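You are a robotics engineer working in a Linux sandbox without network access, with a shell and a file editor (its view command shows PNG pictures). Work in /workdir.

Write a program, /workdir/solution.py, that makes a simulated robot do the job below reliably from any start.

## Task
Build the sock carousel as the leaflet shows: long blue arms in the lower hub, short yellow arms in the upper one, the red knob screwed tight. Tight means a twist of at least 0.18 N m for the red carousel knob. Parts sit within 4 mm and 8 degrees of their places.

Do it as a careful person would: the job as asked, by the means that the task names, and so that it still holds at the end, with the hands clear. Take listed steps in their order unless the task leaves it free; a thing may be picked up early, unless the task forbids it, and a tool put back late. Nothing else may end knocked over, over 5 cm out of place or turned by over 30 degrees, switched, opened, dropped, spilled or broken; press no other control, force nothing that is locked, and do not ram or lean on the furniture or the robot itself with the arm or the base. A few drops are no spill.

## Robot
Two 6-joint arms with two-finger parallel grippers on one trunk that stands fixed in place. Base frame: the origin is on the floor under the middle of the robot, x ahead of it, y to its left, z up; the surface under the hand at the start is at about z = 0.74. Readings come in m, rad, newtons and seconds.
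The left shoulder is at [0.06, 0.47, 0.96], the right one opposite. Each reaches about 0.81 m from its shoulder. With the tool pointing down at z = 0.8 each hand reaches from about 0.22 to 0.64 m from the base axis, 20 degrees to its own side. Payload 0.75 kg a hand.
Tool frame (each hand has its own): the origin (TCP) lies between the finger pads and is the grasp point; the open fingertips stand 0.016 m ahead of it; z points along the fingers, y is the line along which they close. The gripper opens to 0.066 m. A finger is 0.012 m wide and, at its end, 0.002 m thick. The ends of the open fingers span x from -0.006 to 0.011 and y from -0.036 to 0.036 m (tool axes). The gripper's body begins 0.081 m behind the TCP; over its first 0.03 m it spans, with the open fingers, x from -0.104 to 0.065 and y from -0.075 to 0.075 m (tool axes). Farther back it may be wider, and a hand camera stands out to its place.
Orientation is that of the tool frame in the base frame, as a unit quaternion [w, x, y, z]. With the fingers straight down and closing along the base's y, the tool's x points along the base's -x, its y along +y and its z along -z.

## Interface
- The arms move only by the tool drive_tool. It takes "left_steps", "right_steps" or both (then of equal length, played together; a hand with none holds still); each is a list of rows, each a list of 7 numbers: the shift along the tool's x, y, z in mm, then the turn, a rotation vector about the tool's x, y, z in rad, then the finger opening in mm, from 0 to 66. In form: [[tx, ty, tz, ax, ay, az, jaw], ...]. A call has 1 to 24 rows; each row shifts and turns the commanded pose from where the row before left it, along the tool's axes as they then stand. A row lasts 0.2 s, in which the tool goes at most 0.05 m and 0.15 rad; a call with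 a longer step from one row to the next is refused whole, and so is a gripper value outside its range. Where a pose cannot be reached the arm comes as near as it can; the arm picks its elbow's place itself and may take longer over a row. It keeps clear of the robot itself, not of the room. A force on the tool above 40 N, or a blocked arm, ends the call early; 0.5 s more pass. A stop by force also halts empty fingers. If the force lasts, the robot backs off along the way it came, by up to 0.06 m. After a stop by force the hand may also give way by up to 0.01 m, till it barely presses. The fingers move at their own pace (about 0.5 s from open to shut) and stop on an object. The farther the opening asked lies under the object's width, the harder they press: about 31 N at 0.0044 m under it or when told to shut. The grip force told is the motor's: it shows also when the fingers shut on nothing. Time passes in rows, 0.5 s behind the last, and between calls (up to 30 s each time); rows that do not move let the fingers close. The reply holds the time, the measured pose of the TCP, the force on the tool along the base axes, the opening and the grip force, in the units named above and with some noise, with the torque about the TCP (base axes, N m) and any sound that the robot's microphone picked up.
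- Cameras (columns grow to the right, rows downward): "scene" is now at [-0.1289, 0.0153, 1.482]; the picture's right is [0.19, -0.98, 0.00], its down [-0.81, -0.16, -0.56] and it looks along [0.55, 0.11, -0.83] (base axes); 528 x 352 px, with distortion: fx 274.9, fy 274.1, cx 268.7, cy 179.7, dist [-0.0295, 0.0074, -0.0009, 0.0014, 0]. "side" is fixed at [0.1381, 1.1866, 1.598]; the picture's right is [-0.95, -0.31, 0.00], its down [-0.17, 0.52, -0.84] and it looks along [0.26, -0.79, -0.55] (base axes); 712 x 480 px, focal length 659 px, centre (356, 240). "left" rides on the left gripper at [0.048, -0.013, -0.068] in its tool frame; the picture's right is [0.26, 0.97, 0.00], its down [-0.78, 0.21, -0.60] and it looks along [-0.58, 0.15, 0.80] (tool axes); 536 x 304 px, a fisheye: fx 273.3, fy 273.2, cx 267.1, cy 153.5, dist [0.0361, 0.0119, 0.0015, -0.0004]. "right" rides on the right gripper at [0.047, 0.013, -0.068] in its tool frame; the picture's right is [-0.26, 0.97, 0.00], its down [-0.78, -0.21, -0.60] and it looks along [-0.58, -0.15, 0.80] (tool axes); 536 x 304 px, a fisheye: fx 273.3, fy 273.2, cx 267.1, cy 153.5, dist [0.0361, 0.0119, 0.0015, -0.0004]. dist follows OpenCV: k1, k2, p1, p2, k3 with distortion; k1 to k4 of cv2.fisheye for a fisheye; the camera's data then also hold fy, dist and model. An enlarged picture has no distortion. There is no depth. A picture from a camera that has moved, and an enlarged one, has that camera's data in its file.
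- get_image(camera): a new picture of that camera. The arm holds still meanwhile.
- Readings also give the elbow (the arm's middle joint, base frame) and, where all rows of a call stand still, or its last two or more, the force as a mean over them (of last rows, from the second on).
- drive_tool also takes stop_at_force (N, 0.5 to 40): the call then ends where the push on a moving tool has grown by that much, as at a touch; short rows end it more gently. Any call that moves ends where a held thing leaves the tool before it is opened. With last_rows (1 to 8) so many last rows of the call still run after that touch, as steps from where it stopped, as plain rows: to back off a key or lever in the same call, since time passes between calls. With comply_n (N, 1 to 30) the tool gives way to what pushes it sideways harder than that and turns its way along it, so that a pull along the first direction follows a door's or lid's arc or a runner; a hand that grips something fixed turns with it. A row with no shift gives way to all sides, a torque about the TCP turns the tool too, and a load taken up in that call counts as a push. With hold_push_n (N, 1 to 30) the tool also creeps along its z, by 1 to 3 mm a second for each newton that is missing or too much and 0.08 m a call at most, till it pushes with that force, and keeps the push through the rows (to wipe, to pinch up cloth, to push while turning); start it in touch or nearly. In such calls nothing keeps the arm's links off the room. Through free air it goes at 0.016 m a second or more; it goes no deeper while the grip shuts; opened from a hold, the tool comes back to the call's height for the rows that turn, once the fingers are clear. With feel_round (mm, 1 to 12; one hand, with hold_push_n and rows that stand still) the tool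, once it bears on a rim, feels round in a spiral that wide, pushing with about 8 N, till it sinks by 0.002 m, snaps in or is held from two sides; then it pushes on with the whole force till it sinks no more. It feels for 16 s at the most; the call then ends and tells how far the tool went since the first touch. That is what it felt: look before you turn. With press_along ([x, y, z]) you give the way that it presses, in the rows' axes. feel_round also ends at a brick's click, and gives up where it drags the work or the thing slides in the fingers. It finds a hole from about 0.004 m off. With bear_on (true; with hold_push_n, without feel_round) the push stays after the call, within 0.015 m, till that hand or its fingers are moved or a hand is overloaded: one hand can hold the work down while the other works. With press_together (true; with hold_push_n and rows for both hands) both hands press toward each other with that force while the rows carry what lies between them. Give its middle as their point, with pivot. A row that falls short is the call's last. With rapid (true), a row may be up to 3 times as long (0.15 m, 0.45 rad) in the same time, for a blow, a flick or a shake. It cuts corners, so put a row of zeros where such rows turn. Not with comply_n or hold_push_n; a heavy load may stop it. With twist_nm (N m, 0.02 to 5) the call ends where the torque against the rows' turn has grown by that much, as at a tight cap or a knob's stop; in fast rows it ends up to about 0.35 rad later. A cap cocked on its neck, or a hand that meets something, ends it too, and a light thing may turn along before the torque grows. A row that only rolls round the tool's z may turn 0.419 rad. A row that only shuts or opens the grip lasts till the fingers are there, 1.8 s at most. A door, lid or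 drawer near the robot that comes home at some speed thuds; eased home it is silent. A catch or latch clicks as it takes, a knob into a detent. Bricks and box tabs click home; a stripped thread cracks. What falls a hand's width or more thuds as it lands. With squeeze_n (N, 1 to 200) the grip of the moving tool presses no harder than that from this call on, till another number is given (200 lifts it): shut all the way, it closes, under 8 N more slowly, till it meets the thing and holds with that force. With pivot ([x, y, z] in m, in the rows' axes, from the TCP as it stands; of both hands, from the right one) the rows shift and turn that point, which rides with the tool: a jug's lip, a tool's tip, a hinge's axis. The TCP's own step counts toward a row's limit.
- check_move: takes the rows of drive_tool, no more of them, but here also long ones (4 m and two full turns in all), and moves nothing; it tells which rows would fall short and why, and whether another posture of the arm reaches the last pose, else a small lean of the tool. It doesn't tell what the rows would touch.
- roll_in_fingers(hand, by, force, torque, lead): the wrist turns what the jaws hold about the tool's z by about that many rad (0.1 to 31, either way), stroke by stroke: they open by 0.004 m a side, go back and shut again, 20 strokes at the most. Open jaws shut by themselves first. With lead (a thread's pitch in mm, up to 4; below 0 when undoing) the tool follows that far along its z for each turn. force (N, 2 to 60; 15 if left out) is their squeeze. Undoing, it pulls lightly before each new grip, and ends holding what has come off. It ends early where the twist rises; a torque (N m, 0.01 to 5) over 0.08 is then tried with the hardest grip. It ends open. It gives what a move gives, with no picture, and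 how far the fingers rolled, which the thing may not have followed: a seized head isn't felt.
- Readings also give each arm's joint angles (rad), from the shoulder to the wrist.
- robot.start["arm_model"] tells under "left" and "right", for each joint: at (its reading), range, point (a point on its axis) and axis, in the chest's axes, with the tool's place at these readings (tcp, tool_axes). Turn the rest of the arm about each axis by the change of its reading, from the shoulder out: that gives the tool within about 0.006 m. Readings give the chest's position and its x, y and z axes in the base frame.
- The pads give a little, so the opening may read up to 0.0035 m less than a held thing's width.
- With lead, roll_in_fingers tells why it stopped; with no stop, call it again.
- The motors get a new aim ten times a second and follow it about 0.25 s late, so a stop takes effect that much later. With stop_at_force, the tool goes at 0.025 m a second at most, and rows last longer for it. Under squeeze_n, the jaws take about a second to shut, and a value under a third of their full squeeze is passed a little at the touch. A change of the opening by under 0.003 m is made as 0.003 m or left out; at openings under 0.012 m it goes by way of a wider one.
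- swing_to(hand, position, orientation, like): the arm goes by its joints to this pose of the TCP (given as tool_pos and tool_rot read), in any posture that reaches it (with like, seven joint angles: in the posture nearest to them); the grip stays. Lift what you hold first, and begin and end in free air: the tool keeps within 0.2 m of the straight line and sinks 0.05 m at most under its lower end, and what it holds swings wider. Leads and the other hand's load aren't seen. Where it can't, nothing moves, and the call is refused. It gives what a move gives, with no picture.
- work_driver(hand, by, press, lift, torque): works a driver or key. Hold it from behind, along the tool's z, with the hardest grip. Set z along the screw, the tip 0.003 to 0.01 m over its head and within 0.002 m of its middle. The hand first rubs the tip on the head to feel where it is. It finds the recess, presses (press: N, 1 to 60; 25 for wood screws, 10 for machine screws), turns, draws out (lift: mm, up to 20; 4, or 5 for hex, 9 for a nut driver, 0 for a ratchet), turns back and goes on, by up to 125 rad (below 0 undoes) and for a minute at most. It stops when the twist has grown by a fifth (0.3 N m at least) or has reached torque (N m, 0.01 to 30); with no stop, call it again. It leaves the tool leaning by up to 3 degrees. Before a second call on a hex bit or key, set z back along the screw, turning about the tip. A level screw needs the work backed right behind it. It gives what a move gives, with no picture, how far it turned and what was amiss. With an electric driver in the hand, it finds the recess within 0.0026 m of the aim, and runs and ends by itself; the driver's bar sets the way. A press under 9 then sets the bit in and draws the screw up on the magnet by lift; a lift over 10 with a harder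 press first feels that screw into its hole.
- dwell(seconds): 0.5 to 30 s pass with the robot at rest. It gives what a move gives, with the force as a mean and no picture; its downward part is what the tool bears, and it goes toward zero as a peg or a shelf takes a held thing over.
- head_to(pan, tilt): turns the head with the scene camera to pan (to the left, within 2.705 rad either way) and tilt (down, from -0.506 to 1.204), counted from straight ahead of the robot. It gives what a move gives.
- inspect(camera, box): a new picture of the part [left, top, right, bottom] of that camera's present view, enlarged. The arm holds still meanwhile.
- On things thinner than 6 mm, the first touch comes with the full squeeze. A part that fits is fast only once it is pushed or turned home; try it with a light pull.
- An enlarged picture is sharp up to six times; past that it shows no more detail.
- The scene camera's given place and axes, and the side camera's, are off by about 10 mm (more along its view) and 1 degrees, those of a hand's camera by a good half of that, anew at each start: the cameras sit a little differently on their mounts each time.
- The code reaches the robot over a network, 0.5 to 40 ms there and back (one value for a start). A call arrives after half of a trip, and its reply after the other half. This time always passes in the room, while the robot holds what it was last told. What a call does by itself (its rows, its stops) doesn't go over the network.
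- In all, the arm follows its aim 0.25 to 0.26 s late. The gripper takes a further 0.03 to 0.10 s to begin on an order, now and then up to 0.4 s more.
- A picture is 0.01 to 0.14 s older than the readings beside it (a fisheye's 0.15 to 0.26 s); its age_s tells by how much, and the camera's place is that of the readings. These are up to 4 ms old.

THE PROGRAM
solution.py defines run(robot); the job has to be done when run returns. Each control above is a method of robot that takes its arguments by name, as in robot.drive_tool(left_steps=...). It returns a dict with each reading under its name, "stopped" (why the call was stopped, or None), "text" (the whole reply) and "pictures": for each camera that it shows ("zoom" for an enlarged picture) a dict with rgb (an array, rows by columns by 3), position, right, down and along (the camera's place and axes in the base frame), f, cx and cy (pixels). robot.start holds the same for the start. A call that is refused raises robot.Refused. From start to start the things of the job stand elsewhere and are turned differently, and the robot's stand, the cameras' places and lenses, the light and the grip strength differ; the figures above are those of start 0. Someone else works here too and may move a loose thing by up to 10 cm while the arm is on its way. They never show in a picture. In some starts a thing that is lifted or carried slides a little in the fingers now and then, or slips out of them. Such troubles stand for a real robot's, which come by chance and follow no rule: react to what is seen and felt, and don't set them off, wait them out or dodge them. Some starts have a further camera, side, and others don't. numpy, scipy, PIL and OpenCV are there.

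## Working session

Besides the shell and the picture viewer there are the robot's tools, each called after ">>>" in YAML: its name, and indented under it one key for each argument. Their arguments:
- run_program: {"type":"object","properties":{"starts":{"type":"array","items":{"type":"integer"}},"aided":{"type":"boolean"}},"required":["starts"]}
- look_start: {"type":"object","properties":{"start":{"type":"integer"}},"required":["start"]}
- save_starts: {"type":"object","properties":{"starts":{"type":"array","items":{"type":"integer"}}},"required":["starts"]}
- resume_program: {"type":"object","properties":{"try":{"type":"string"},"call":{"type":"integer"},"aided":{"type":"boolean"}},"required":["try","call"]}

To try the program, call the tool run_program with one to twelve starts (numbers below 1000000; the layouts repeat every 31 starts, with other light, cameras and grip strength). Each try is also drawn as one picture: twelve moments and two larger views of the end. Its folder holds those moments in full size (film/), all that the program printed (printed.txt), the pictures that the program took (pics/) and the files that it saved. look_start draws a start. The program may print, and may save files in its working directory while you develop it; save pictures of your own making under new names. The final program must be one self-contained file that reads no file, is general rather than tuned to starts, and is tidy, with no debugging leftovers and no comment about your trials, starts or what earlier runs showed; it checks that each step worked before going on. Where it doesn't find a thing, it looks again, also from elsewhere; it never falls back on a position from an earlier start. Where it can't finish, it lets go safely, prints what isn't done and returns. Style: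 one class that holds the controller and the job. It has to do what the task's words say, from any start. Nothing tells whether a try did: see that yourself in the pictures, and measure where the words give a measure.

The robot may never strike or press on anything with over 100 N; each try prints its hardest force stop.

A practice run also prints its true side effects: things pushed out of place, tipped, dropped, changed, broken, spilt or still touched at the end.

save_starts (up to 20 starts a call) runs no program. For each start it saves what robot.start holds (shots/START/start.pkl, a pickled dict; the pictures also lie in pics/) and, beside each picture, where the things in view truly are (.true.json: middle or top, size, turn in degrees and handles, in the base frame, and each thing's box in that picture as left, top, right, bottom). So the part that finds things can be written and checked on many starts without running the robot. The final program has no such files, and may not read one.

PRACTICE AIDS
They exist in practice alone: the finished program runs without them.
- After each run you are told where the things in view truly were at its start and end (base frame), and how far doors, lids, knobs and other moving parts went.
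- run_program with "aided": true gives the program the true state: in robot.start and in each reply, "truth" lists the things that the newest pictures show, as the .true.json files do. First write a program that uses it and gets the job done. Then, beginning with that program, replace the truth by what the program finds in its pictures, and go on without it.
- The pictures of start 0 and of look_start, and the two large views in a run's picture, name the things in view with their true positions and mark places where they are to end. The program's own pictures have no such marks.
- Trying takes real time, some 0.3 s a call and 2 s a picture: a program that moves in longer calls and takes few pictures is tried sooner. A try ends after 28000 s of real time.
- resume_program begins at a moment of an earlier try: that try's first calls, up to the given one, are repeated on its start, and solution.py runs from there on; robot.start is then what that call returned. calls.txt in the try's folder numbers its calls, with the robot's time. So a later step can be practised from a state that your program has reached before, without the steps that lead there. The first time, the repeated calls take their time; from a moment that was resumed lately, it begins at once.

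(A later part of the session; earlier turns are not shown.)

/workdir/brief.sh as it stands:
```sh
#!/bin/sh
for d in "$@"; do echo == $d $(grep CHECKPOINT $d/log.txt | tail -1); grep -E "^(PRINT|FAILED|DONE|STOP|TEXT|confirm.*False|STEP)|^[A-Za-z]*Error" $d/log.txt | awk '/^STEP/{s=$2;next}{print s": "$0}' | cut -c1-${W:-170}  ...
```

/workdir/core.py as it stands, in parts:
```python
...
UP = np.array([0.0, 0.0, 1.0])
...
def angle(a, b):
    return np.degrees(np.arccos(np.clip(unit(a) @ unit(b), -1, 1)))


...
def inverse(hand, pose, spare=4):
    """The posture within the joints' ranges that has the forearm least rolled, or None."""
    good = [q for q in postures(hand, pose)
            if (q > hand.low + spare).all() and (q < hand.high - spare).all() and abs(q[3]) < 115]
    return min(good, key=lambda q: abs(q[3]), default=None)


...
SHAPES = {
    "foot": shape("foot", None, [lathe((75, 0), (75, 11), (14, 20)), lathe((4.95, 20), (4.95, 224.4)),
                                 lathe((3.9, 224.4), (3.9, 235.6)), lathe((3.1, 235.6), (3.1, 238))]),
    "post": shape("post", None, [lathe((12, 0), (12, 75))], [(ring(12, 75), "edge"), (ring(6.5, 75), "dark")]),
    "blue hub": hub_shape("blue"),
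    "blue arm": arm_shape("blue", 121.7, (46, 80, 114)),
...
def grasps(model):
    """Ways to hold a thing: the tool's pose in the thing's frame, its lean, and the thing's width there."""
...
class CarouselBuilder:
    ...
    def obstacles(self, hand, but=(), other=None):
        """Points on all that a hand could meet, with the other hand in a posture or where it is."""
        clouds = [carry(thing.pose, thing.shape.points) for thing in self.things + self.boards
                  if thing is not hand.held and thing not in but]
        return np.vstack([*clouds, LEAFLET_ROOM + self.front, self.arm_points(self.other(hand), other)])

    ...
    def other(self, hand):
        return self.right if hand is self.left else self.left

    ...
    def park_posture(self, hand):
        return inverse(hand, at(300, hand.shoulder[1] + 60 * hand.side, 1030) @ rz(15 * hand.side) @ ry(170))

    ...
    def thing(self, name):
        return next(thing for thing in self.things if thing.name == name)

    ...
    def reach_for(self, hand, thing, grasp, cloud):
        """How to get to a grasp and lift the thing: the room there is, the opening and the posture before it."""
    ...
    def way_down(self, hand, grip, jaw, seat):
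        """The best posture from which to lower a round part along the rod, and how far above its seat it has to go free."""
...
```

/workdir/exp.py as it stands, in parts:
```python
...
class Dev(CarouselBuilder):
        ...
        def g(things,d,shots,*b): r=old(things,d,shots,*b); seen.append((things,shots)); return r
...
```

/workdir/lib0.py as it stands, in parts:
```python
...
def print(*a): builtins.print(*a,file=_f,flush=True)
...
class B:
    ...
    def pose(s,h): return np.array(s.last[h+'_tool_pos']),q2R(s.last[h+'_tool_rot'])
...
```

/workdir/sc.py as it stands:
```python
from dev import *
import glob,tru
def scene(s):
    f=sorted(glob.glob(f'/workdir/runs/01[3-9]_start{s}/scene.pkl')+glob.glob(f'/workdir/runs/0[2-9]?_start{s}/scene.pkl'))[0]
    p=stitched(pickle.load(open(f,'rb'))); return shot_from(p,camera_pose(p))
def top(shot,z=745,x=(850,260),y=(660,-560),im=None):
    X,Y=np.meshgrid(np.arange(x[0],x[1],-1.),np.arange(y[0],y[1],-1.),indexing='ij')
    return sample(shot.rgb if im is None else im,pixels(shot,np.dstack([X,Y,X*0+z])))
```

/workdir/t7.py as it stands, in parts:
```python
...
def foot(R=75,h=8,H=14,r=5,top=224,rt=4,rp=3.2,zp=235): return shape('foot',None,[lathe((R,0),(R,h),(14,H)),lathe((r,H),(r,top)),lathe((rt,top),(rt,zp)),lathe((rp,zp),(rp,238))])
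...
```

```bash
cd /workdir && cat src/75_placing.py
```

```text
    # ------------------------------------------------------------------------ fitting a part

    def stack(self):
        """The foot and the round parts that are on its rod, from below."""
        return [self.thing(name) for name in SEATS if any(thing.name == name and thing.fitted for thing in self.things)]

    def restack(self, work):
        """Makes all that is built follow one of its parts."""
        base = work.pose[:3, 3] - SEATS[work.name] * UP
        for part in self.stack():
            part.pose = placed(part.pose, base + SEATS[part.name] * UP)
            for k, arm in part.arms.items():
                arm.pose = slot_pose(part.pose, k)

    def built(self, *but):
        return screens_of([thing for thing in self.things if thing.fitted and thing not in but])

    def watch(self, hand, task, side, unlike):
        """Takes the other hand's camera to where it sees a task from a new side, out of the working hand's way."""
        viewer = self.other(hand)
        bearing = heading(viewer.shoulder - task.work.pose[:3, 3]) + 35 * side + self.daring * self.random.normal()
        self.set_jaw(viewer, 66)
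        for span in 190, 300:
            q = self.viewpoint(viewer, task.points(), span, bearing, task.rise, extra=self.arm_points(hand, task.way.low),
                               screens=self.screens(hand) + self.built(task.work), unlike=unlike)
            if q is not None:
                return self.travel(viewer, q)
        raise RuntimeError("no place from which to watch")

    def view(self, hand, task):
        shot = self.snap(self.other(hand), task.points())
        shot.doubt, shot.screens = (3, 0.3), shot.screens + self.built(task.work)
        return shot

    def observe(self, hand, task, shots, steady=False):
        """Measures the held part against the work, which may be taken as steady; False if one does not show."""
        part, work = (Record(shape=thing.shape, pose=thing.pose) for thing in (hand.held, task.work))
        poses, doubt = self.pivots(hand)
        register([part, work], [[pose, work.pose] for pose in poses], shots, 14, 0.1 if steady else 0.02)
        upright = task.work is self.foot
        if not steady:
            shifts = block(*[np.arange(-12, 13, 2)] * 3) if len(shots) > 1 else across(shots[0], work, 12)
            work.pose = best_move(work, shots, shifts, (0,) if upright else (0, -4, 4, -9, 9), [part])
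        fit([part, work], [doubt, spread(0.05 if steady else 4, 0.1 if upright else (1, 1, 4))], shots, (12, 8, 5, 3, 2, 2))
        if min(part.match, work.match) < 0.45:
            return False
        self.set_pose(hand.held, part.pose)
        task.work.pose = work.pose
        self.restack(task.work)
        return True

    def align(self, hand, task, side):
        """Brings the tip of the held part to just above its goal, as seen from two sides."""
        part, shots = hand.held, []
        for _ in range(4):
            self.watch(hand, task, side, shots)
            side = -side
            if not self.observe(hand, task, shots + [self.view(hand, task)]):
                shots = []
                continue
            turn = np.degrees(norm(gap(part.pose, task.goal())[3:]))
            if shots and turn < 3:
                for height in 6, 4, 3, 2.2, 1.5:
                    miss = self.creep(hand, carry(hand.grip, task.tip), carry(task.goal(), task.tip) + height * UP)
                    if height < 5 and norm(miss[:2]) < 0.6:
                        break
                return True
            if turn > 1:
                self.glide(hand, at(z=20) @ task.goal() @ inv(hand.grip), 4)
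            self.creep(hand, carry(hand.grip, task.tip), carry(task.goal(), task.tip) + 11 * UP)
            shots = [self.view(hand, task)]
        return False

    def depth(self, hand, task):
        """Looks how far the held part has gone into its place."""
        if not self.observe(hand, task, [self.view(hand, task)], True):
            return -np.inf
        return (carry(task.goal(), task.tip) - carry(hand.held.pose, task.tip))[2]

    def sink(self, hand, tip, steps, wiggle=True, aim=None):
        """Lowers the held part by steps, feeling round where it catches; False if it is held up."""
        point = carry(hand.grip, tip)
        aim = carry(hand.pose, point) if aim is None else aim
        for step in steps:
            here = carry(hand.pose, point)
            aim, lag = np.r_[(aim[:2] + here[:2]) / 2, here[2] - step], max(2.2, 0.4 * step)
            self.creep(hand, point, aim)
            circle = np.vstack([np.zeros(3), ring(2.5, 0, 4), carry(rz(45), ring(4, 0, 4)), np.zeros(3)])
            for sideways in np.diff(circle, axis=0) if wiggle else ():
                if carry(hand.pose, point)[2] - aim[2] < lag:
                    break
                self.shift(hand, sideways, 2)
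            if carry(hand.pose, point)[2] - aim[2] >= lag:
                return False
        return True

    def enter(self, hand, task):
        """Takes the held part to the work and so far into its place that it cannot get out sideways."""
        part = hand.held
        self.travel(hand, task.way.q)
        part.task = task
        for side in 1, -1, 1:
            if self.align(hand, task, side * task.side) and task.start(part.pose[2, 3] - task.goal()[2, 3]):
                return
            self.lift_clear(hand)
            self.measure_grip(hand)
        raise RuntimeError("the %s does not go in" % part.name)

    def lift_clear(self, hand):
        part = hand.held
        self.glide(hand, at(z=max(part.task.goal()[2, 3] + 25 - part.pose[2, 3], 3)) @ hand.pose, 8, False)

    def height_of(self, part, task, shot):
        """How far above its place a picture shows a part, or None; brings the turn of a hub up to date."""
        base, place, arm = task.base, task.place(), part.shape.kind == "arm"
        turns = range(-8, 9, 4) if arm else range(-36, 36, 6) if part.shape.kind == "hub" else (0,)
        spins = [base.pose @ rz(turn) @ inv(base.pose) for turn in turns]
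        pair = seen, below = Record(shape=part.shape, pose=place), Record(shape=base.shape, pose=base.pose)
        shot.doubt, shot.screens = (3, 0.3), shot.screens + self.built(base)
        register(pair, [[at(z=z) @ spin @ place, spin @ base.pose if arm else base.pose]
                        for spin in spins for z in (0, 5, 10)], [shot])
        fit(pair, [spread((0.1, 0.1, 3), (1, 1, 3)), spread(0.05, (0.2, 0.2, 3))], [shot], (10, 7, 5, 3, 2))
        if min(seen.match, below.match + 0.15) < 0.5:
            return None
        part.pose = placed(seen.pose, place[:3, 3])
        base.pose = placed(below.pose, base.pose[:3, 3])
        return (seen.pose - place)[2, 3] - (below.pose - base.pose)[2, 3]

    def confirm(self, part):
        """Looks whether a part sits in the place it was meant for, and then counts it as fitted."""
        task, part.task = part.task, None
        base, viewer, place = task.base, self.other(task.hand), task.place()
        points = np.vstack([carry(place, part.shape.key), carry(base.pose, base.shape.key)])
        points = points[points[:, 2] < place[2, 3] + part.shape.height + 1]
        for hand, rise in (viewer, 28), (task.hand, 35), (viewer, 50):
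            if hand.jaw < 66:
                self.set_jaw(hand, 66)
            shot = self.look(hand, points, 220, heading(hand.shoulder - base.pose[:3, 3]), rise,
                             screens=self.screens(self.other(hand)) + self.built(base))
            height = shot and self.height_of(part, task, shot)
            if height is not None and abs(height) < 3:
                part.fitted = True
                if part.shape.kind == "arm":
                    base.arms[task.way.slot] = part
                self.restack(base)
                return True
        return False

    # ------------------------------------------------------------------------ the round parts

    def way_down(self, hand, grip, jaw, seat):
        """The best posture from which to lower a round part along the rod, and how far above its seat it has to go free."""
        loose = [thing for thing in self.things if not thing.fitted]
        cloud, best = self.obstacles(hand, loose, self.park_posture(self.other(hand))), Record(cost=np.inf)
        for bearing in range(0, 360, 15):
            top, bottom = (placed(rz(bearing), self.foot.pose[:3, 3] + z * UP) @ inv(grip) for z in (ROD_TOP + 25, seat))
            q = self.fine(hand, top)
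            if q is None or strain(q) > best.cost:
                continue
            for fall in range(0, max(ROD_TOP - seat - 30, 1), 6):
                low = self.fine(hand, at(z=fall) @ bottom)
                if low is not None and self.clearance(hand, low, cloud, jaw, None, 8) > 4:
                    cost = fall / 2 + strain(q) + strain(low) / 2 + np.abs(low - q).max() / 10
                    if cost < best.cost and self.line(hand, q, at(z=fall) @ bottom, 20):
                        best = Record(cost=cost, q=q, fall=fall, low=low)
                    break
        return best

    def onto_rod(self, part, steps):
        """Fetches a round part and slides it on the rod's end; gives the hand that still holds it."""
        seat, costs = SEATS[part.name], {}

        def later(hand, grasp):
            if (hand.name, grasp.style) not in costs:
                costs[hand.name, grasp.style] = self.way_down(hand, inv(grasp.tool), min(66, grasp.width + 10), seat).cost
            return costs[hand.name, grasp.style]

        def upright(height):
            return placed(swing_onto(part.pose[:3, 2], UP) @ part.pose, carry(self.foot.pose, height * UP))

        def start(above):
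            return self.sink(hand, np.zeros(3), [above + 3, *steps], aim=upright(ROD_TOP)[:3, 3])

        hand = self.fetch(part, later)
        way = self.way_down(hand, hand.grip, min(66, hand.width + 11), seat)
        if way.cost == np.inf:
            raise RuntimeError("the %s is held the wrong way" % part.name)
        self.enter(hand, Record(
            hand=hand, way=way, work=self.foot, base=self.stack()[-1], tip=np.zeros(3), start=start, side=1, rise=10,
            goal=lambda: upright(ROD_TOP), place=lambda: upright(seat),
            points=lambda: carry(self.foot.pose, lathe((25, ROD_TOP - 35), (25, ROD_TOP + 50)))))
        return hand

    def add_round(self, name):
        """Slides a round part down the rod to its seat."""
        part = self.thing(name)
        if part.fitted:
            return
        hand = self.onto_rod(part, [7, 7, 7])
        depth = part.pose[2, 3] - part.task.place()[2, 3] - part.task.way.fall - 5
        count = int(depth / 16) + 1
        if self.sink(hand, np.zeros(3), [depth / count] * count):
            self.sink(hand, np.zeros(3), [5], False)
        part.pose = part.task.place()
        self.let_go(hand)
        if not self.confirm(part):
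            self.miss(part, "is not on its seat")

    def screw_knob(self):
        """Puts the knob on the thread and turns it tight."""
        knob = self.thing("knob")
        hand = self.onto_rod(knob, [])
        self.sink(hand, np.zeros(3), [2, 2, 2], False)
        hand.held = None
        for _ in range(5):
            self.note(self.robot.roll_in_fingers(hand=hand.name, by=31, force=15, torque=TWIST, lead=PITCH))
            if self.reply["stopped"] or "twist" in self.reply["text"]:
                break
        self.swing(hand, hand.q)
        hand.jaw = hand.width
        knob.pose = knob.task.place()
        self.let_go(hand)
        if not self.confirm(knob):
            self.miss(knob, "is not on its seat")

    # ------------------------------------------------------------------------ the foot

    def foot_place(self):
        """The best place, within easy reach of both hands, to which the foot can slide freely."""
        here = self.foot.pose[:2, 3]
        others = np.vstack([carry(thing.pose, thing.shape.points) for thing in self.things + self.boards if thing is not self.foot])
        tree = cKDTree(others[:, :2])
        places = np.vstack([here, block(self.front[0] + np.arange(82, 200, 8), np.arange(-60, 200, 8), (0,))[:, :2]])
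        room = tree.query(np.linspace(here, places, 12))[0]
        reach = [norm(places - hand.shoulder[:2], axis=1) for hand in self.hands]
        costs = (np.maximum(reach[0] - 515, 0) + np.maximum(reach[1] - 640, 0) + norm(places - here, axis=1) / 20
                 + np.maximum(130 - room[-1], 0) / 3 + 15 * (norm(places - here, axis=1) > 0))
        return places[np.argmin(costs + 1000 * (room.min(0) < min(90, room[0, 0] - 1)))]

    def slide_foot(self):
        foot = self.foot
        self.find_foot()
        shift = np.r_[self.foot_place() - foot.pose[:2, 3], 0]
        if norm(shift) < 12:
            return

        def later(hand, grasp):
            q = self.fine(hand, at(*shift) @ foot.pose @ grasp.tool)
            return np.inf if q is None else abs(q[3]) / 10 + abs(grasp.lean - 65) / 5 + grasp.place / 15

        plans = [(hand, self.choose_grasp(hand, foot, later)) for hand in self.hands]
        hand, plan = min(plans, key=lambda option: option[1].cost if option[1] else np.inf)
        if plan is None:
            raise RuntimeError("the foot cannot be taken")
        self.take(hand, foot, plan, 20)
        goal = at(*shift) @ hand.pose
        self.glide(hand, at(z=4) @ goal, 6, False)
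        self.shift(hand, (goal[:3, 3] - hand.pose[:3, 3]) * (1, 1, 0))
        self.relax(hand)
        foot.pose = at(*foot.pose[:2, 3], TABLE)
        self.let_go(hand, 20)
        self.park(hand)
        self.find_foot()

    def find_foot(self, least=0):
        """Looks with the scene camera whether the foot stands more than a least distance off its place."""
        foot = self.foot
        shot = self.overview(carry(foot.pose, foot.shape.key), 25)
        shot.screens = shot.screens + self.built(foot)
        seen = Record(shape=foot.shape, pose=at(*foot.pose[:2, 3], TABLE))
        if self.locate(seen, shot, 25, doubt=((8, 8, 1), 0.1)) < 0.45:
            loose = [thing for thing in self.things if not thing.fitted]
            known, self.things = self.things, loose
            seen = self.search("foot", [self.overview(TABLE_VIEW)], self.area(0))
            self.things = known
        if seen.match > 0.4 and norm((seen.pose - foot.pose)[:3, 3]) > least:
            foot.pose = seen.pose
            self.restack(foot)

    def clear_knob(self):
        """Moves the knob away if the arms would come to hang over it."""
        knob = self.thing("knob")
        if norm((knob.pose - self.foot.pose)[:2, 3]) < 200:
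            self.put_down(self.fetch(knob, lambda hand, grasp: 0))
```

```bash
cd /workdir && cat src/80_arms.py src/90_job.py; cat dev.py; cat t15.py
```

```text
    # ------------------------------------------------------------------------ the arms

    def ways_in(self, hand, grip, hub, headings):
        """For each heading at which an arm with this grip can be put into a hub: the cost and the postures."""
        core = np.vstack([carry(part.pose, part.shape.points) for part in self.stack()])
        ways, room = [], None
        for bearing in headings:
            tool = slot_pose(placed(rz(bearing), hub.pose[:3, 3]), 0) @ inv(grip)
            q, low = self.fine(hand, at(z=TENON + 25) @ tool), self.fine(hand, tool)
            if q is not None and low is not None and np.abs(q - low).max() < 25:
                room = room or room_round(hand_bodies(18), carry(inv(tool), core), 12)
                if room < 3:
                    return []
                ways.append(Record(cost=strain(q) + strain(low) / 2 + 90 / room, heading=bearing, q=q, low=low))
        return ways

    def way_in(self, hand, grip, hub, turning):
        """The best way to a free slot, if need be after turning the hub."""
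        slots = {k: heading(slot_pose(hub.pose, k)[:3, 0]) for k in range(5) if k not in hub.arms}
        ways = self.ways_in(hand, grip, hub, [*slots.values(), *range(0, 360 * (turning and bool(hub.arms)), 20)])
        for way in ways:
            way.slot = min(slots, key=lambda k: abs(wrap(way.heading - slots[k])))
            way.turn = wrap(way.heading - slots[way.slot])
            way.cost += (25 + abs(way.turn) / 15) * (abs(way.turn) > 1e-6)
        return min(ways, key=lambda way: way.cost, default=Record(cost=np.inf, turn=0))

    def stroke(self, hand, hub, turn):
        """The best path for a fingertip that turns a hub by one of its arms, or None."""
        axis, best = hub.pose[:3, 3], None
        home, way = heading(axis - hand.shoulder), np.sign(turn)
        other = self.other(hand)
        cloud = self.obstacles(hand, hub.arms.values(), other.q if other.held else self.park_posture(other))
        own = np.vstack([carry(arm.pose, arm.shape.points) for arm in hub.arms.values()])
        for arm, lean, roll in itertools.product(hub.arms.values(), (0, 20, 35, 50), (0, 180)):
            radius, first = arm.shape.end - 5, heading(arm.pose[:3, 0])
            tool = rz(home) @ ry(180 - lean) @ rz(roll) @ at(-2.5, 0, -16)
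            facing = np.radians(first + turn - home)
            girth = 3.7 + 6.5 * abs(np.sin(facing)) + 3 * abs(np.cos(facing))
            bearings = np.linspace(first - 20 * way, first + turn - np.degrees(girth / radius) * way, int(abs(turn) / 5) + 6)
            poses = [at(*carry(at(*axis) @ rz(bearing), (radius, 0, 23))) @ tool for bearing in bearings]
            path = [self.fine(hand, pose) for pose in (at(z=35) @ poses[0], *poses, at(z=35) @ poses[-1])]
            if all(q is not None for q in path) and np.abs(np.diff(path, axis=0)).max() < 25:
                cost = np.mean([strain(q) for q in path]) + lean / 3 + roll / 60
                if ((best is None or cost < best.cost) and self.clearance(hand, path[1], own, 0, None, 8) > 5
                        and all(self.clearance(hand, q, cloud, 0, None, 15) > 10 for q in path)):
                    best = Record(cost=cost, hand=hand, path=path)
        return best

    def turn_hub(self, hub, turn):
        """Turns a hub by about so many degrees, or by a part of that if no more can be reached."""
        for turn in turn, turn / 2, turn - 360 * np.sign(turn), turn / 4:
            strokes = [self.stroke(hand, hub, turn) for hand in self.hands if not hand.held]
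            if any(strokes):
                break
        else:
            raise RuntimeError("the hub cannot be turned")
        stroke = min(filter(None, strokes), key=lambda stroke: stroke.cost)
        hand = stroke.hand
        self.park(self.other(hand))
        self.set_jaw(hand, 0)
        self.travel(hand, stroke.path[0])
        self.glide(hand, forward(hand, stroke.path[1]))
        self.follow(hand, stroke.path[2:-1], False)
        self.follow(hand, stroke.path[-3:-2], False)
        self.glide(hand, at(z=35) @ hand.pose)
        hub.pose = hub.pose @ rz(turn)
        self.restack(hub)
        self.find_turn(hand, hub)

    def find_turn(self, hand, hub):
        """Measures how a hub is turned, by its arms."""
        self.set_jaw(hand, 66)
        arms, points = list(hub.arms.values()), carry(hub.pose, ring(hub.arms[min(hub.arms)].shape.end, 28, 8))
        shots = [self.look(hand, points, 270, heading(hand.shoulder - hub.pose[:3, 3]), 55, 20), self.overview(points, 20)]
        shots, first, best = [shot for shot in shots if shot], hub.pose, (-np.inf, hub.pose)
        for shot in shots:
            shot.doubt = (3, 0.2)
        for turn in range(-180, 180, 2):
            hub.pose = first @ rz(turn)
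            self.restack(hub)
            score = sum(sum(slide(thing, [shot], grid(6, 3), 4) for thing in (hub, *arms)).max() for shot in shots)
            best = max(best, (score - abs(turn) / 1000, hub.pose), key=lambda option: option[0])
        hub.pose = best[1]
        self.restack(hub)
        fit([hub, *arms], [spread(2, (1, 1, 3))] * (len(arms) + 1), shots, (16, 12, 8, 5, 3, 2))
        turns = [heading((inv(slot_pose(hub.pose, k)) @ arm.pose)[:3, 0]) for k, arm in hub.arms.items()]
        hub.pose = placed(hub.pose @ rz(np.mean(turns)), first[:3, 3])
        self.restack(hub)

    def buried(self, arm):
        """Whether another loose part lies over an arm."""
        own = carry(arm.pose, arm.shape.points)
        tree = cKDTree(own[:, :2])
        for other in self.things:
            if other is not arm and not other.fitted:
                points = carry(other.pose, other.shape.points)
                apart, nearest = tree.query(points[:, :2])
                if (apart < 4).any() and np.mean((points[:, 2] - own[nearest, 2])[apart < 4]) > 0:
                    return True
        return False

    def add_arm(self, hub, count):
        """Puts one more arm into a hub, unless it has so many."""
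        if len(hub.arms) >= count:
            return
        costs = {}

        def later(hand, grasp):
            key = hand.name, grasp.style, hub.pose.tobytes()
            if key not in costs:
                costs[key] = np.inf if grasp.style[0] else self.way_in(hand, inv(grasp.tool), hub, True).cost + 0.3 * grasp.place
            return costs[key]

        arms = [thing for thing in self.things if thing.name == hub.name.replace("hub", "arm") and not thing.fitted]
        arms.sort(key=lambda arm: 1000 * self.buried(arm) + 100 * (arm.pose[2, 2] < 0.7) + 20 * self.daring * self.random.random()
                  + min(norm((carry(arm.pose, arm.shape.middle) - hub.pose[:3, 3])[:2]), 400))
        arm, plan = next(((arm, plan) for arm in arms for plan in [self.plan_fetch(arm, later)] if plan), (arms[0], None))
        for _ in range(3):
            turn = self.way_in(plan.last, inv(plan.final.tool), hub, True).turn if plan else 0
            if turn:
                self.turn_hub(hub, turn)
        self.insert(self.fetch(arm, later), hub)

    def insert(self, hand, hub):
        """Puts the arm in a hand into a free slot."""
        arm = hand.held
        way = self.way_in(hand, hand.grip, hub, False)
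        if way.cost == np.inf:
            self.turn_hub(hub, self.way_in(hand, hand.grip, hub, True).turn or 36)
            way = self.way_in(hand, hand.grip, hub, False)
        if way.cost == np.inf:
            raise RuntimeError("no free slot is within reach")

        def start(above):
            self.sink(hand, task.tip, [above + 2, 4], False, carry(task.goal(), task.tip))
            return self.depth(hand, task) > 3

        home = heading(self.other(hand).shoulder - hub.pose[:3, 3])
        task = Record(
            hand=hand, way=way, work=hub, base=hub, tip=-TENON * UP, start=start, rise=25,
            side=np.sign(wrap(way.heading - home, 180)) or 1,
            goal=lambda: slot_pose(hub.pose, way.slot) @ at(0.6, 0, TENON), place=lambda: slot_pose(hub.pose, way.slot),
            points=lambda: np.vstack([carry(hub.pose, hub.shape.key[::4]),
                                      carry(arm.pose, np.vstack([block((-6, 6), (-4, 4), (-20, -10, 10)), (70, 0, 5)]))]))
        self.enter(hand, task)
        for _ in range(3):
            rest = TENON + 2 - (carry(task.goal(), task.tip) - carry(arm.pose, task.tip))[2]
            count = int(rest / 5) + 1
            self.sink(hand, task.tip, [rest / count] * count, rest < 12 or self.daring > 0)
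            if self.depth(hand, task) > TENON - 2:
                break
        else:
            raise RuntimeError("the %s does not go down" % arm.name)
        self.relax(hand)
        self.let_go(hand)
        if not self.confirm(arm):
            self.miss(arm, "is not in its slot")

    def line_up(self):
        """Turns the yellow arms over the blue ones."""
        lower, upper = self.thing("blue hub"), self.thing("yellow hub")
        for _ in range(5):
            self.park(self.right)
            for hub in lower, upper:
                self.find_turn(self.left, hub)
            turn = wrap(heading(lower.pose[:3, 0]) - heading(upper.pose[:3, 0]), 72)
            if abs(turn) < 2.5:
                return
            self.turn_hub(upper, turn)

    # ------------------------------------------------------------------------ the job

    def recover(self):
        """Gets both hands empty and clear, and finds what was lost or has moved."""
        for hand in self.hands:
            self.swing(hand, hand.q)
        for hand in self.hands:
            shared = hand.held and hand.held in (self.foot, self.other(hand).held)
            if shared or not hand.held and self.room(hand, hand.q, self.obstacles(hand)) < 10:
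                self.let_go(hand)
        for hand in self.hands:
            if hand.held:
                if hand.held.task:
                    self.lift_clear(hand)
                hand.held.task = None
                self.put_down(hand)
        for hand in self.hands:
            self.park(hand)
            self.set_jaw(hand, 66)
        if self.foot and self.foot.fitted:
            self.find_foot(7)
            for hub in self.stack():
                if hub.arms:
                    self.find_turn(self.left, hub)
        while self.lost:
            self.find_again(self.lost[0])

    def persist(self, step, *arguments):
        """Does a step; after a setback it tidies up and tries again, each time with more varied choices."""
        for attempt in range(ATTEMPTS):
            self.daring = 5 * attempt
            try:
                if attempt:
                    self.recover()
                return step(*arguments)
            except (RuntimeError, self.robot.Refused) as trouble:
                print("Setback: %s." % trouble)
        raise RuntimeError("too many setbacks")

    def prepare(self):
        for hand in self.hands:
            self.swing(hand, hand.q)
        for hand in self.hands:
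            self.park(hand)
        self.calibrate_all(self.first_look())
        for hand in self.hands:
            self.survey(hand)
            self.park(hand)
        self.foot.fitted = True

    def steps(self):
        yield self.prepare,
        yield self.slide_foot,
        yield self.clear_knob,
        for name in "post", "blue hub", "spool", "yellow hub":
            yield self.add_round, name
            for count in range(1, 6) if name.endswith("hub") else ():
                yield self.add_arm, self.thing(name), count
        yield self.add_round, "cover"
        yield self.line_up,
        yield self.screw_knob,
"dev wrapper: logging, picture saving"
import sys,time,pickle,os,traceback; sys.path.insert(0,'/workdir')
from core import *
import core
np.set_printoptions(precision=2,suppress=True,linewidth=170)
_f=None
def log(*a):
    global _f
    if _f is None: _f=open('log.txt','a')
    print(*a,file=_f,flush=True)
class Spy:
    def __init__(s,robot): s._r=robot; s.start=robot.start; s.Refused=robot.Refused; s.n=0; s.truth={}; s.real=0; s.t0=time.time(); s.keep(robot.start); s.last_pic=None
    def keep(s,r):
        if r.get('truth') : s.last_truth=r['truth']
    def __getattr__(s,name):
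        f=getattr(s._r,name)
        def call(**k):
            t=time.time(); s.n+=1
            try: r=f(**k)
            except Exception as e: log(' refused',name,str(e)[:150]); raise
            s.real+=time.time()-t; s.keep(r)
            if name=='inspect': s.last_pic=r['pictures']['zoom']
            if r.get('stopped'): log('STOP',name,r['stopped'])
            txt=[l for l in r['text'].split('\n') if not l.startswith(('time','left_','right_','chest','head pan','zoom','truth')) and 'joints allow' not in l]
            if txt and name!='inspect' and name!='get_image': log('TEXT',s.n,name,' | '.join(txt)[:400])
            return r
        return call
def draw(things,shot,im=None,col=(0,255,0)):
    if im is None: im=shot.rgb[...,::-1].astype(np.uint8).copy()
    for t in things:
        e=outline(t,shot,[o for o in things if o is not t],4)
        for u in pixels(shot,carry(t.pose,e.points)): cv2.circle(im,tuple(np.round(u).astype(int)),0,col,-1)
    return im
def pack(shot): return dict(rgb=shot.rgb.astype(np.uint8),f=shot.f,centre=shot.centre,pose=shot.pose,hand=getattr(getattr(shot,'hand',None),'name',None),read=getattr(shot,'read',None))
def unpack(d):
    s=shot_from(dict(rgb=d['rgb'],f=d['f'],cx=d['centre'][0]+.5,cy=d['centre'][1]+.5),d['pose']); s.name=d['hand']; s.read=d['read']; return s
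NAMES={'carousel foot':'foot','white carousel post':'post','blue hub':'blue hub','yellow hub':'yellow hub','long blue peg arm':'blue arm','short yellow peg arm':'yellow arm','white flanged spool':'spool','teal hub cover':'cover'}
def from_truth(ts):
    out=[]
    for t in ts:
        if t['name'] not in NAMES: continue
        n=NAMES[t['name']]; S=SHAPES[n]
        out.append(Record(name=n,shape=S,truth=t,pose=at(*np.array(t['centre'])*1000)@rz(t['yaw'])@(rx(t['tilt']) if t['tilt']>45 else np.eye(4))@at(*-S.middle)))
    return out
from exp import *
core.print=print
b,_=pickle.load(open('runs/021_start0/cp_8.pkl','rb'))
h=b.left; arm=[t for t in b.things if t.name=='blue arm' and not t.fitted][0]
g=[g for g in grasps(arm.shape) if g.style==(0,85,-15,0)][0]
h.read=np.array([3,67,36,-6,65,34.])-h.offset; h.held=arm; h.grip=inv(g.tool)@frame((.5,.1,5.7),np.radians((-2.2,-1,.2))); h.jaw=0; h.width=6.8; b.update(h)
goal=np.array([-57.,57,36,-12,80,70])
print(b.right.q, b.park_posture(b.right), b.foot.pose[:3,3], b.front)
cloud=b.obstacles(h); print('start',b.room(h,h.q,cloud),'goal',b.room(h,goal,cloud))
print('leaflet',b.room(h,h.q,LEAFLET_ROOM+b.front),b.room(h,goal,LEAFLET_ROOM+b.front), forward(h,goal)[:3,3], carry(forward(h,goal)@h.grip,[(0,0,0),(121,0,0)]))
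for t in b.things: print(t.name,t.fitted,t.pose[:3,3].round(),round(b.room(h,goal,carry(t.pose,t.shape.points)),1),end='; ')
print(); print(b.room(h,goal,b.arm_points(b.right)))
print(b.route(h,goal), b.route(h,goal,10))

r=b.right; r.read=b.park_posture(r)-r.offset; b.update(r); cloud=b.obstacles(h); h.grasp=g
t=time.time(); print(b.route(h,goal),time.time()-t)
t=time.time(); sp=b.free_spots(h,arm); print(len(sp),time.time()-t,[p[:3,3].round() for p in sp[:5]])
for v in b.ways_out(h,goal,cloud): print(v.round(),(forward(h,v)-forward(h,goal))[:3,3].round(),b.passable(h,goal,v,cloud,25),b.passable(h,goal,v,cloud,10),[round(b.room(h,goal+(v-goal)*s,cloud)) for s in np.linspace(0,1,6)])
print('----')
A=b.ways_out(h,h.q,cloud)+b.ways_out(h,(h.q+goal)/2,cloud)+[b.park_posture(h)]; B=b.ways_out(h,goal,cloud)
print([round(b.room(h,v,cloud)) for v in A],[round(b.room(h,v,cloud)) for v in B])
for v in B[-2:]: print(v.round(),[int(b.passable(h,a,v,cloud,25)) for a in A])
print(b.passable(h,B[-1],B[-2],cloud,25), b.passable(h,B[-2],goal,cloud,25))
```

View /workdir/start0/pics/000_side.png

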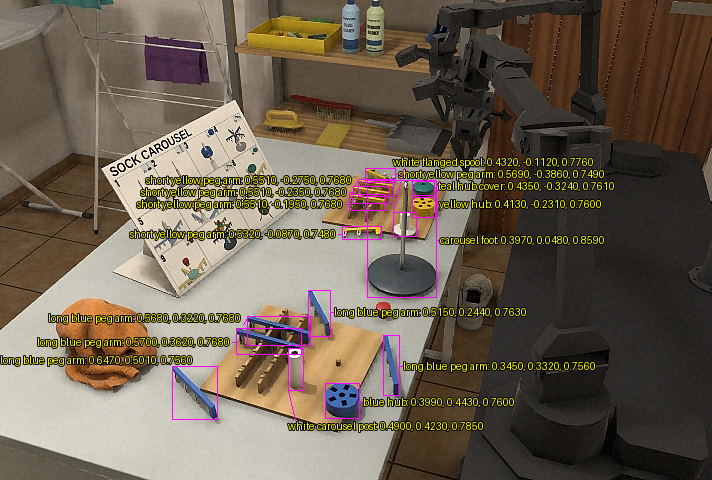

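```bash
cd /workdir && ls runs/022_start2 | head -50; ls runs/022_start2 | wc -l; W=200 N=30 ./brief.sh runs/022*; cat mont.py; cat tru.py | head -40; cat t10.py | head -40
```

```text
002_hub.jpg
003_hub.jpg
004_hub.jpg
005_hub.jpg
006_hub.jpg
007_hub.jpg
008_foot.jpg
009_foot.jpg
010_hub.jpg
011_hub.jpg
012_hub.jpg
013_hub.jpg
014_hub.jpg
015_hub.jpg
016_foot.jpg
017_foot.jpg
018_survey.jpg
019_survey.jpg
020_survey.jpg
021_survey.jpg
022_survey.jpg
023_survey.jpg
024_foot.jpg
025_foot.jpg
026_foot.jpg
027_exam.jpg
028_exam.jpg
029_knob.jpg
030_grip.jpg
031_exam.jpg
032_exam.jpg
033_post.jpg
034_grip.jpg
035_obs.jpg
036_obs.jpg
037_obs.jpg
038_foot.jpg
039_exam.jpg
040_exam.jpg
041_post.jpg
042_grip.jpg
043_obs.jpg
044_obs.jpg
045_obs.jpg
046_conf.jpg
047_exam.jpg
048_exam.jpg
049_hub.jpg
050_grip.jpg
051_obs.jpg
296
== runs/022_start0 CHECKPOINT 15 call 918 t 1126.1 real 2573 cpu 189
16: PRINT Setback: the yellow arm cannot be taken. ['add_arm', 'fetch']
16: PRINT Setback: the yellow arm cannot be taken. ['add_arm', 'fetch']
16: PRINT Setback: the yellow arm cannot be taken. ['add_arm', 'fetch']
16: PRINT Setback: the yellow arm cannot be taken. ['add_arm', 'fetch']
16: FAILED Traceback (most recent call last):
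16: RuntimeError: too many setbacks
== runs/022_start18 CHECKPOINT 2 call 156 t 229.0 real 488 cpu 82
3: PRINT Setback: the post is not where it was. ['add_round', 'onto_rod', 'fetch', 'miss']
3: PRINT Setback: the post cannot be taken. ['add_round', 'onto_rod', 'fetch']
3: PRINT Setback: the post cannot be taken. ['add_round', 'onto_rod', 'fetch']
3: PRINT Setback: the post cannot be taken. ['add_round', 'onto_rod', 'fetch']
3: FAILED Traceback (most recent call last):
3: RuntimeError: too many setbacks
== runs/022_start2 CHECKPOINT 16 call 1528 t 1864.9 real 4267 cpu 300
3: TEXT 212 drive_tool left hand out of reach, approached as far as the arm can: row 2 (row 2: the arm would meet the other arm; short by 0.004 m and 0.0 rad)
3: PRINT Setback: a move fell short. ['add_round', 'sink', 'creep', 'shift', 'check']
5: PRINT Setback: the blue arm does not go in. ['add_arm', 'insert', 'enter']
12: PRINT Setback: the yellow arm was missed. ['add_arm', 'fetch', 'take']
12: PRINT Setback: the yellow arm was missed. ['add_arm', 'fetch', 'take']
13: PRINT Setback: the yellow arm was missed. ['add_arm', 'fetch', 'take']
13: PRINT Setback: the yellow arm was missed. ['add_arm', 'fetch', 'take']
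13: PRINT Setback: the yellow arm was missed. ['add_arm', 'fetch', 'take']
16: PRINT Setback: the yellow arm was missed. ['add_arm', 'fetch', 'take']
17: PRINT Setback: the cover cannot be taken. ['add_round', 'onto_rod', 'fetch']
17: PRINT Setback: the cover cannot be taken. ['add_round', 'onto_rod', 'fetch']
17: PRINT Setback: the cover cannot be taken. ['add_round', 'onto_rod', 'fetch']
17: PRINT Setback: the cover cannot be taken. ['add_round', 'onto_rod', 'fetch']
17: FAILED Traceback (most recent call last):
17: RuntimeError: too many setbacks
== runs/022_start20 CHECKPOINT 8 call 681 t 846.4 real 1880 cpu 141
3: TEXT 174 drive_tool left hand out of reach, approached as far as the arm can: row 3 (row 3: the arm would meet the other arm; short by 0.004 m and 0.0 rad)
3: PRINT Setback: a move fell short. ['add_round', 'sink', 'creep', 'shift', 'check']
8: PRINT Setback: the blue arm does not go down. ['add_arm', 'insert']
9: PRINT Setback: the blue arm cannot be taken. ['add_arm', 'fetch']
9: PRINT Setback: the blue arm cannot be taken. ['add_arm', 'fetch']
9: PRINT Setback: the blue arm cannot be taken. ['add_arm', 'fetch']
9: PRINT Setback: the blue arm cannot be taken. ['add_arm', 'fetch']
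9: FAILED Traceback (most recent call last):
9: RuntimeError: too many setbacks
== runs/022_start25 CHECKPOINT 14 call 1142 t 1408.2 real 2938 cpu 221
7: PRINT Setback: the blue arm was missed. ['add_arm', 'fetch', 'take']
12: PRINT Setback: the yellow arm was missed. ['add_arm', 'fetch', 'take']
12: PRINT Setback: the yellow arm was missed. ['add_arm', 'fetch', 'take']
13: PRINT Setback: the yellow arm does not go down. ['add_arm', 'insert']
15: PRINT Setback: the yellow arm cannot be taken. ['add_arm', 'fetch']
15: PRINT Setback: the yellow arm cannot be taken. ['add_arm', 'fetch']
15: PRINT Setback: the yellow arm cannot be taken. ['add_arm', 'fetch']
15: PRINT Setback: the yellow arm cannot be taken. ['add_arm', 'fetch']
15: FAILED Traceback (most recent call last):
15: RuntimeError: too many setbacks
== runs/022_start5 CHECKPOINT 5 call 305 t 394.6 real 870 cpu 94
6: confirm blue arm False
6: PRINT Setback: the blue arm is not in its slot. ['add_arm', 'insert', 'miss']
6: STOP drive_tool stopped in row 2 (left hand): the force on the tool passed its limit at 40 N (the readings are from after the stop); the commanded pose is now the measured one
6: TEXT 537 drive_tool stops so far: 1, the hardest at 40 N | stopped in row 2 (left hand): the force on the tool passed its limit at 40 N (the readings are from after the stop); the commanded pose is
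6: PRINT Setback: stopped in row 2 (left hand): the force on the tool passed its limit at 40 N (the readings are from after the stop); the commanded pose is now the measured one. ['add_arm', 'insert',
6: TEXT 538 swing_to stops so far: 1, the hardest at 40 N
6: TEXT 539 swing_to stops so far: 1, the hardest at 40 N
6: TEXT 540 drive_tool stops so far: 1, the hardest at 40 N
6: TEXT 541 swing_to stops so far: 1, the hardest at 40 N
6: TEXT 542 drive_tool stops so far: 1, the hardest at 40 N
6: TEXT 543 drive_tool stops so far: 1, the hardest at 40 N
6: TEXT 544 drive_tool stops so far: 1, the hardest at 40 N
6: TEXT 545 drive_tool stops so far: 1, the hardest at 40 N
6: TEXT 546 drive_tool stops so far: 1, the hardest at 40 N
6: TEXT 547 swing_to stops so far: 1, the hardest at 40 N
6: TEXT 548 drive_tool stops so far: 1, the hardest at 40 N
6: TEXT 549 swing_to stops so far: 1, the hardest at 40 N
6: TEXT 550 swing_to stops so far: 1, the hardest at 40 N
6: TEXT 551 drive_tool stops so far: 1, the hardest at 40 N
6: TEXT 552 dwell stops so far: 1, the hardest at 40 N
6: TEXT 554 drive_tool stops so far: 1, the hardest at 40 N
6: TEXT 555 swing_to stops so far: 1, the hardest at 40 N
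6: TEXT 556 dwell stops so far: 1, the hardest at 40 N
6: TEXT 559 swing_to stops so far: 1, the hardest at 40 N
6: TEXT 560 dwell stops so far: 1, the hardest at 40 N
6: TEXT 562 swing_to stops so far: 1, the hardest at 40 N
6: TEXT 563 swing_to stops so far: 1, the hardest at 40 N
6: TEXT 564 dwell stops so far: 1, the hardest at 40 N
6: TEXT 566 drive_tool stops so far: 1, the hardest at 40 N
6: TEXT 567 swing_to stops so far: 1, the hardest at 40 N
import cv2, numpy as np, sys, glob
def mont(files,out='/workdir/v/a.png',cols=3,w=536,label=True):
    ims=[]
    for f in files:
        im=cv2.imread(f) if isinstance(f,str) else f
        im=cv2.resize(im,(w,int(im.shape[0]*w/im.shape[1])),interpolation=cv2.INTER_AREA if im.shape[1]>w else cv2.INTER_CUBIC)
        if isinstance(f,str) and label: cv2.putText(im,f.split('/')[-1][:-4],(3,14),0,0.5,(0,255,255),1)
        ims.append(im)
    rows=[]
    for i in range(0,len(ims),cols):
        r=ims[i:i+cols]; h=max(a.shape[0] for a in r)
        r=[np.pad(a,((0,h-a.shape[0]),(0,0),(0,0))) for a in r]+[np.zeros((h,w,3),np.uint8)]*(cols-len(r))
        rows.append(np.hstack(r))
    cv2.imwrite(out,np.vstack(rows))
if __name__=='__main__':
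    mont(sys.argv[3:],cols=int(sys.argv[1]),w=int(sys.argv[2]))
import pickle, numpy as np, json, glob
def things(s):
    th={}
    for f in glob.glob(f'/workdir/shots/{s}/pics/*.true.json'):
        for t in json.load(open(f))['things']:
            th[(t['name'],tuple(t['centre']))]=t
    return [th[k] for k in sorted(th)]
def start(s): return pickle.load(open(f'/workdir/shots/{s}/start.pkl','rb'))
from sc import *
ORDER=['foot','blue hub','yellow hub','cover','knob','post','spool']+['blue arm']*5+['yellow arm']*5
def report(b,s,rough=True):
    T=from_truth(tru.things(s%31)); out=[]
    d=np.mean([np.array(next(u for u in T if u.name==t.name).truth['centre'])*1000-carry(t.pose,t.shape.middle) for t in b.things if t.name in('foot','blue hub','yellow hub')],0)*rough
    for t in b.things:
        c=carry(t.pose,t.shape.middle)+d; U=[u for u in T if u.name==t.name]
        if not U: out.append('%s m%.2f'%(t.name,t.match)); continue
        u=min(U,key=lambda u:norm(np.array(u.truth['centre'])*1000-c)); e=norm(np.array(u.truth['centre'])*1000-c)
        dy=wrap(heading(t.pose[:3,0])-u.truth['yaw']) if t.shape.kind=='arm' else 0; dt=angle(t.pose[:3,2],UP)-u.truth['tilt']
        if e>(14 if rough else 4) or abs(dy)>8 or abs(dt)>(20 if rough else 5) or t.match<.6: out.append('%s e%.0f dy%.0f dt%.0f m%.2f'%(t.name,e,dy,dt,t.match))
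    return '; '.join(out)
if __name__=='__main__':
  for s in map(int,sys.argv[1:]):
    class R: start=tru.start(s)
    b=CarouselBuilder(R); sh=scene(s); t0=time.time(); everywhere=(np.abs(PLAN[...,1]-50)<560)&(PLAN[...,0]>290)&(PLAN[...,0]<770)
    for n,side in(('left board',1),('right board',-1)): b.boards.append(b.search(n,[sh],(PLAN[...,1]*side>100)&(PLAN[...,1]*side<480)&(PLAN[...,0]<650)))
    for n in ORDER: b.things.append(b.search(n,[sh],everywhere))
    print(s,'%.0fs'%(time.time()-t0),np.array([x.match for x in b.boards]),report(b,s))
    cv2.imwrite(f'v/d{s}.png',draw(b.things+b.boards,sh))
```

```bash
cd /workdir && ls *.py; cat > t16.py <<'E'
from exp import *
core.print=print
def load(run,k):
    b,_=pickle.load(open(f'runs/{run}/cp_{k}.pkl','rb'))
    for t in b.things+b.boards+b.lost: t.shape=SHAPES[t.name]
    return b
if __name__=='__main__':
    b=load('022_start2',16)
    print(b.foot.pose[:3,3],b.front)
    c=b.thing('cover'); print(c.pose[:3,3],angle(c.pose[:3,2],UP))
    for h in b.hands:
        for st in sorted({g.style for g in grasps(c.shape)}):
            gs=[g for g in grasps(c.shape) if g.style==st]
            w=b.way_down(h,inv(gs[0].tool),66,199)
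            cloud=b.obstacles(h,[c],b.park_posture(b.other(h)))
            ok=[g for g in gs if inverse(h,c.pose@g.tool,6) is not None]
            print(h.name,st,'%.0f'%w.cost,len(ok),sum(b.reach_for(h,c,g,cloud) is not None for g in ok))
E
python3 t16.py; grep -n "STEP 17" -A25 runs/022_start2/log.txt | cut -c1-200
```

```text
core.py
dev.py
e1.py
e2.py
ed.py
exp.py
lib0.py
mont.py
sc.py
solution.py
t1.py
t10.py
t11.py
t12.py
t13.py
t14.py
t15.py
t2.py
t3.py
t4.py
t5.py
t6.py
t7.py
t8.py
t9.py
tru.py
vis0.py
[388.58  77.8  737.91] [304.    32.93 740.  ]
[ 446.35 -363.21  744.73] 1.1331601123354407
left (15, -65) inf 0 0
left (15, -30) inf 0 0
left (15, -15) inf 0 0
left (15, 0) inf 0 0
left (15, 15) inf 0 0
left (15, 25) inf 0 0
left (15, 32) inf 0 0
left (15, 40) inf 0 0
left (15, 50) inf 0 0
left (15, 62) inf 0 0
left (15, 70) inf 0 0
left (15, 80) inf 0 0
left (15, 90) inf 0 0
right (15, -65) inf 12 0
right (15, -30) inf 23 0
right (15, -15) inf 23 1
right (15, 0) inf 23 23
right (15, 15) inf 22 0
right (15, 25) inf 21 0
right (15, 32) inf 21 0
right (15, 40) inf 21 0
right (15, 50) inf 21 0
right (15, 62) inf 17 0
right (15, 70) inf 15 0
right (15, 80) inf 13 0
right (15, 90) inf 8 0
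813:STEP 17 add_round ['cover']
814- examine 247 cover 0.94 [ 446.2 -361.4  746.3] hd 0 tilt 0
815-plan cover [ 446. -361.  746.] None 2.0s
816-PRINT Setback: the cover cannot be taken. ['add_round', 'onto_rod', 'fetch']
817- locate 249 foot 0.77 47 [386.45  73.82 740.22] [-2.13 -3.98  0.22  0.06 -0.   -0.  ]
818- find_turn 250 [0.29 0.43 0.76 0.87 0.85 0.97] [34.2 33.8 35.7 33.8 34.9 34.2]
819- find_turn 252 [0.78 0.96 0.95 0.85 1.   1.  ] [45.5 46.7 45.4 45.7 45.8 44.6]
820- examine 254 cover 0.95 [ 446.3 -361.6  746.2] hd 0 tilt 0
821-plan cover [ 446. -362.  746.] None 1.8s
822-PRINT Setback: the cover cannot be taken. ['add_round', 'onto_rod', 'fetch']
823- locate 256 foot 0.67 29 [386.86  73.79 740.13] [-1.73 -4.01  0.13  0.06 -0.01 -0.  ]
824- find_turn 257 [0.29 0.43 0.75 0.87 0.86 0.97] [33.6 33.8 35.7 33.9 34.9 34.2]
825- find_turn 259 [0.77 0.95 0.96 0.82 1.   1.  ] [45.4 46.7 45.4 45.6 45.8 44.6]
826- examine 261 cover 0.94 [ 446.2 -361.5  746.1] hd 1 tilt 0
827-plan cover [ 446. -361.  746.] None 1.8s
828-PRINT Setback: the cover cannot be taken. ['add_round', 'onto_rod', 'fetch']
829- locate 263 foot 0.71 37 [385.79  73.62 740.33] [-2.8  -4.18  0.33  0.05  0.02  0.  ]
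830- find_turn 264 [0.31 0.43 0.75 0.87 0.86 0.97] [33.6 33.9 35.7 33.9 35.  34.2]
831- find_turn 266 [0.75 0.94 0.96 0.83 1.   1.  ] [45.5 46.7 45.4 45.6 45.8 44.6]
832- examine 268 cover 0.95 [ 446.2 -361.8  746. ] hd -0 tilt 0
833-plan cover [ 446. -362.  746.] None 1.8s
834-PRINT Setback: the cover cannot be taken. ['add_round', 'onto_rod', 'fetch']
835-FAILED Traceback (most recent call last):
836-  File "/workdir/exp.py", line 95, in go
837-    log('STEP',k,step[0].__name__,[a for a in step[1:] if not isinstance(a,Record)]); b.persist(*step); b.checkpoint(k)
838-                                                                                      ~~~~~~~~~^^^^^^^
```

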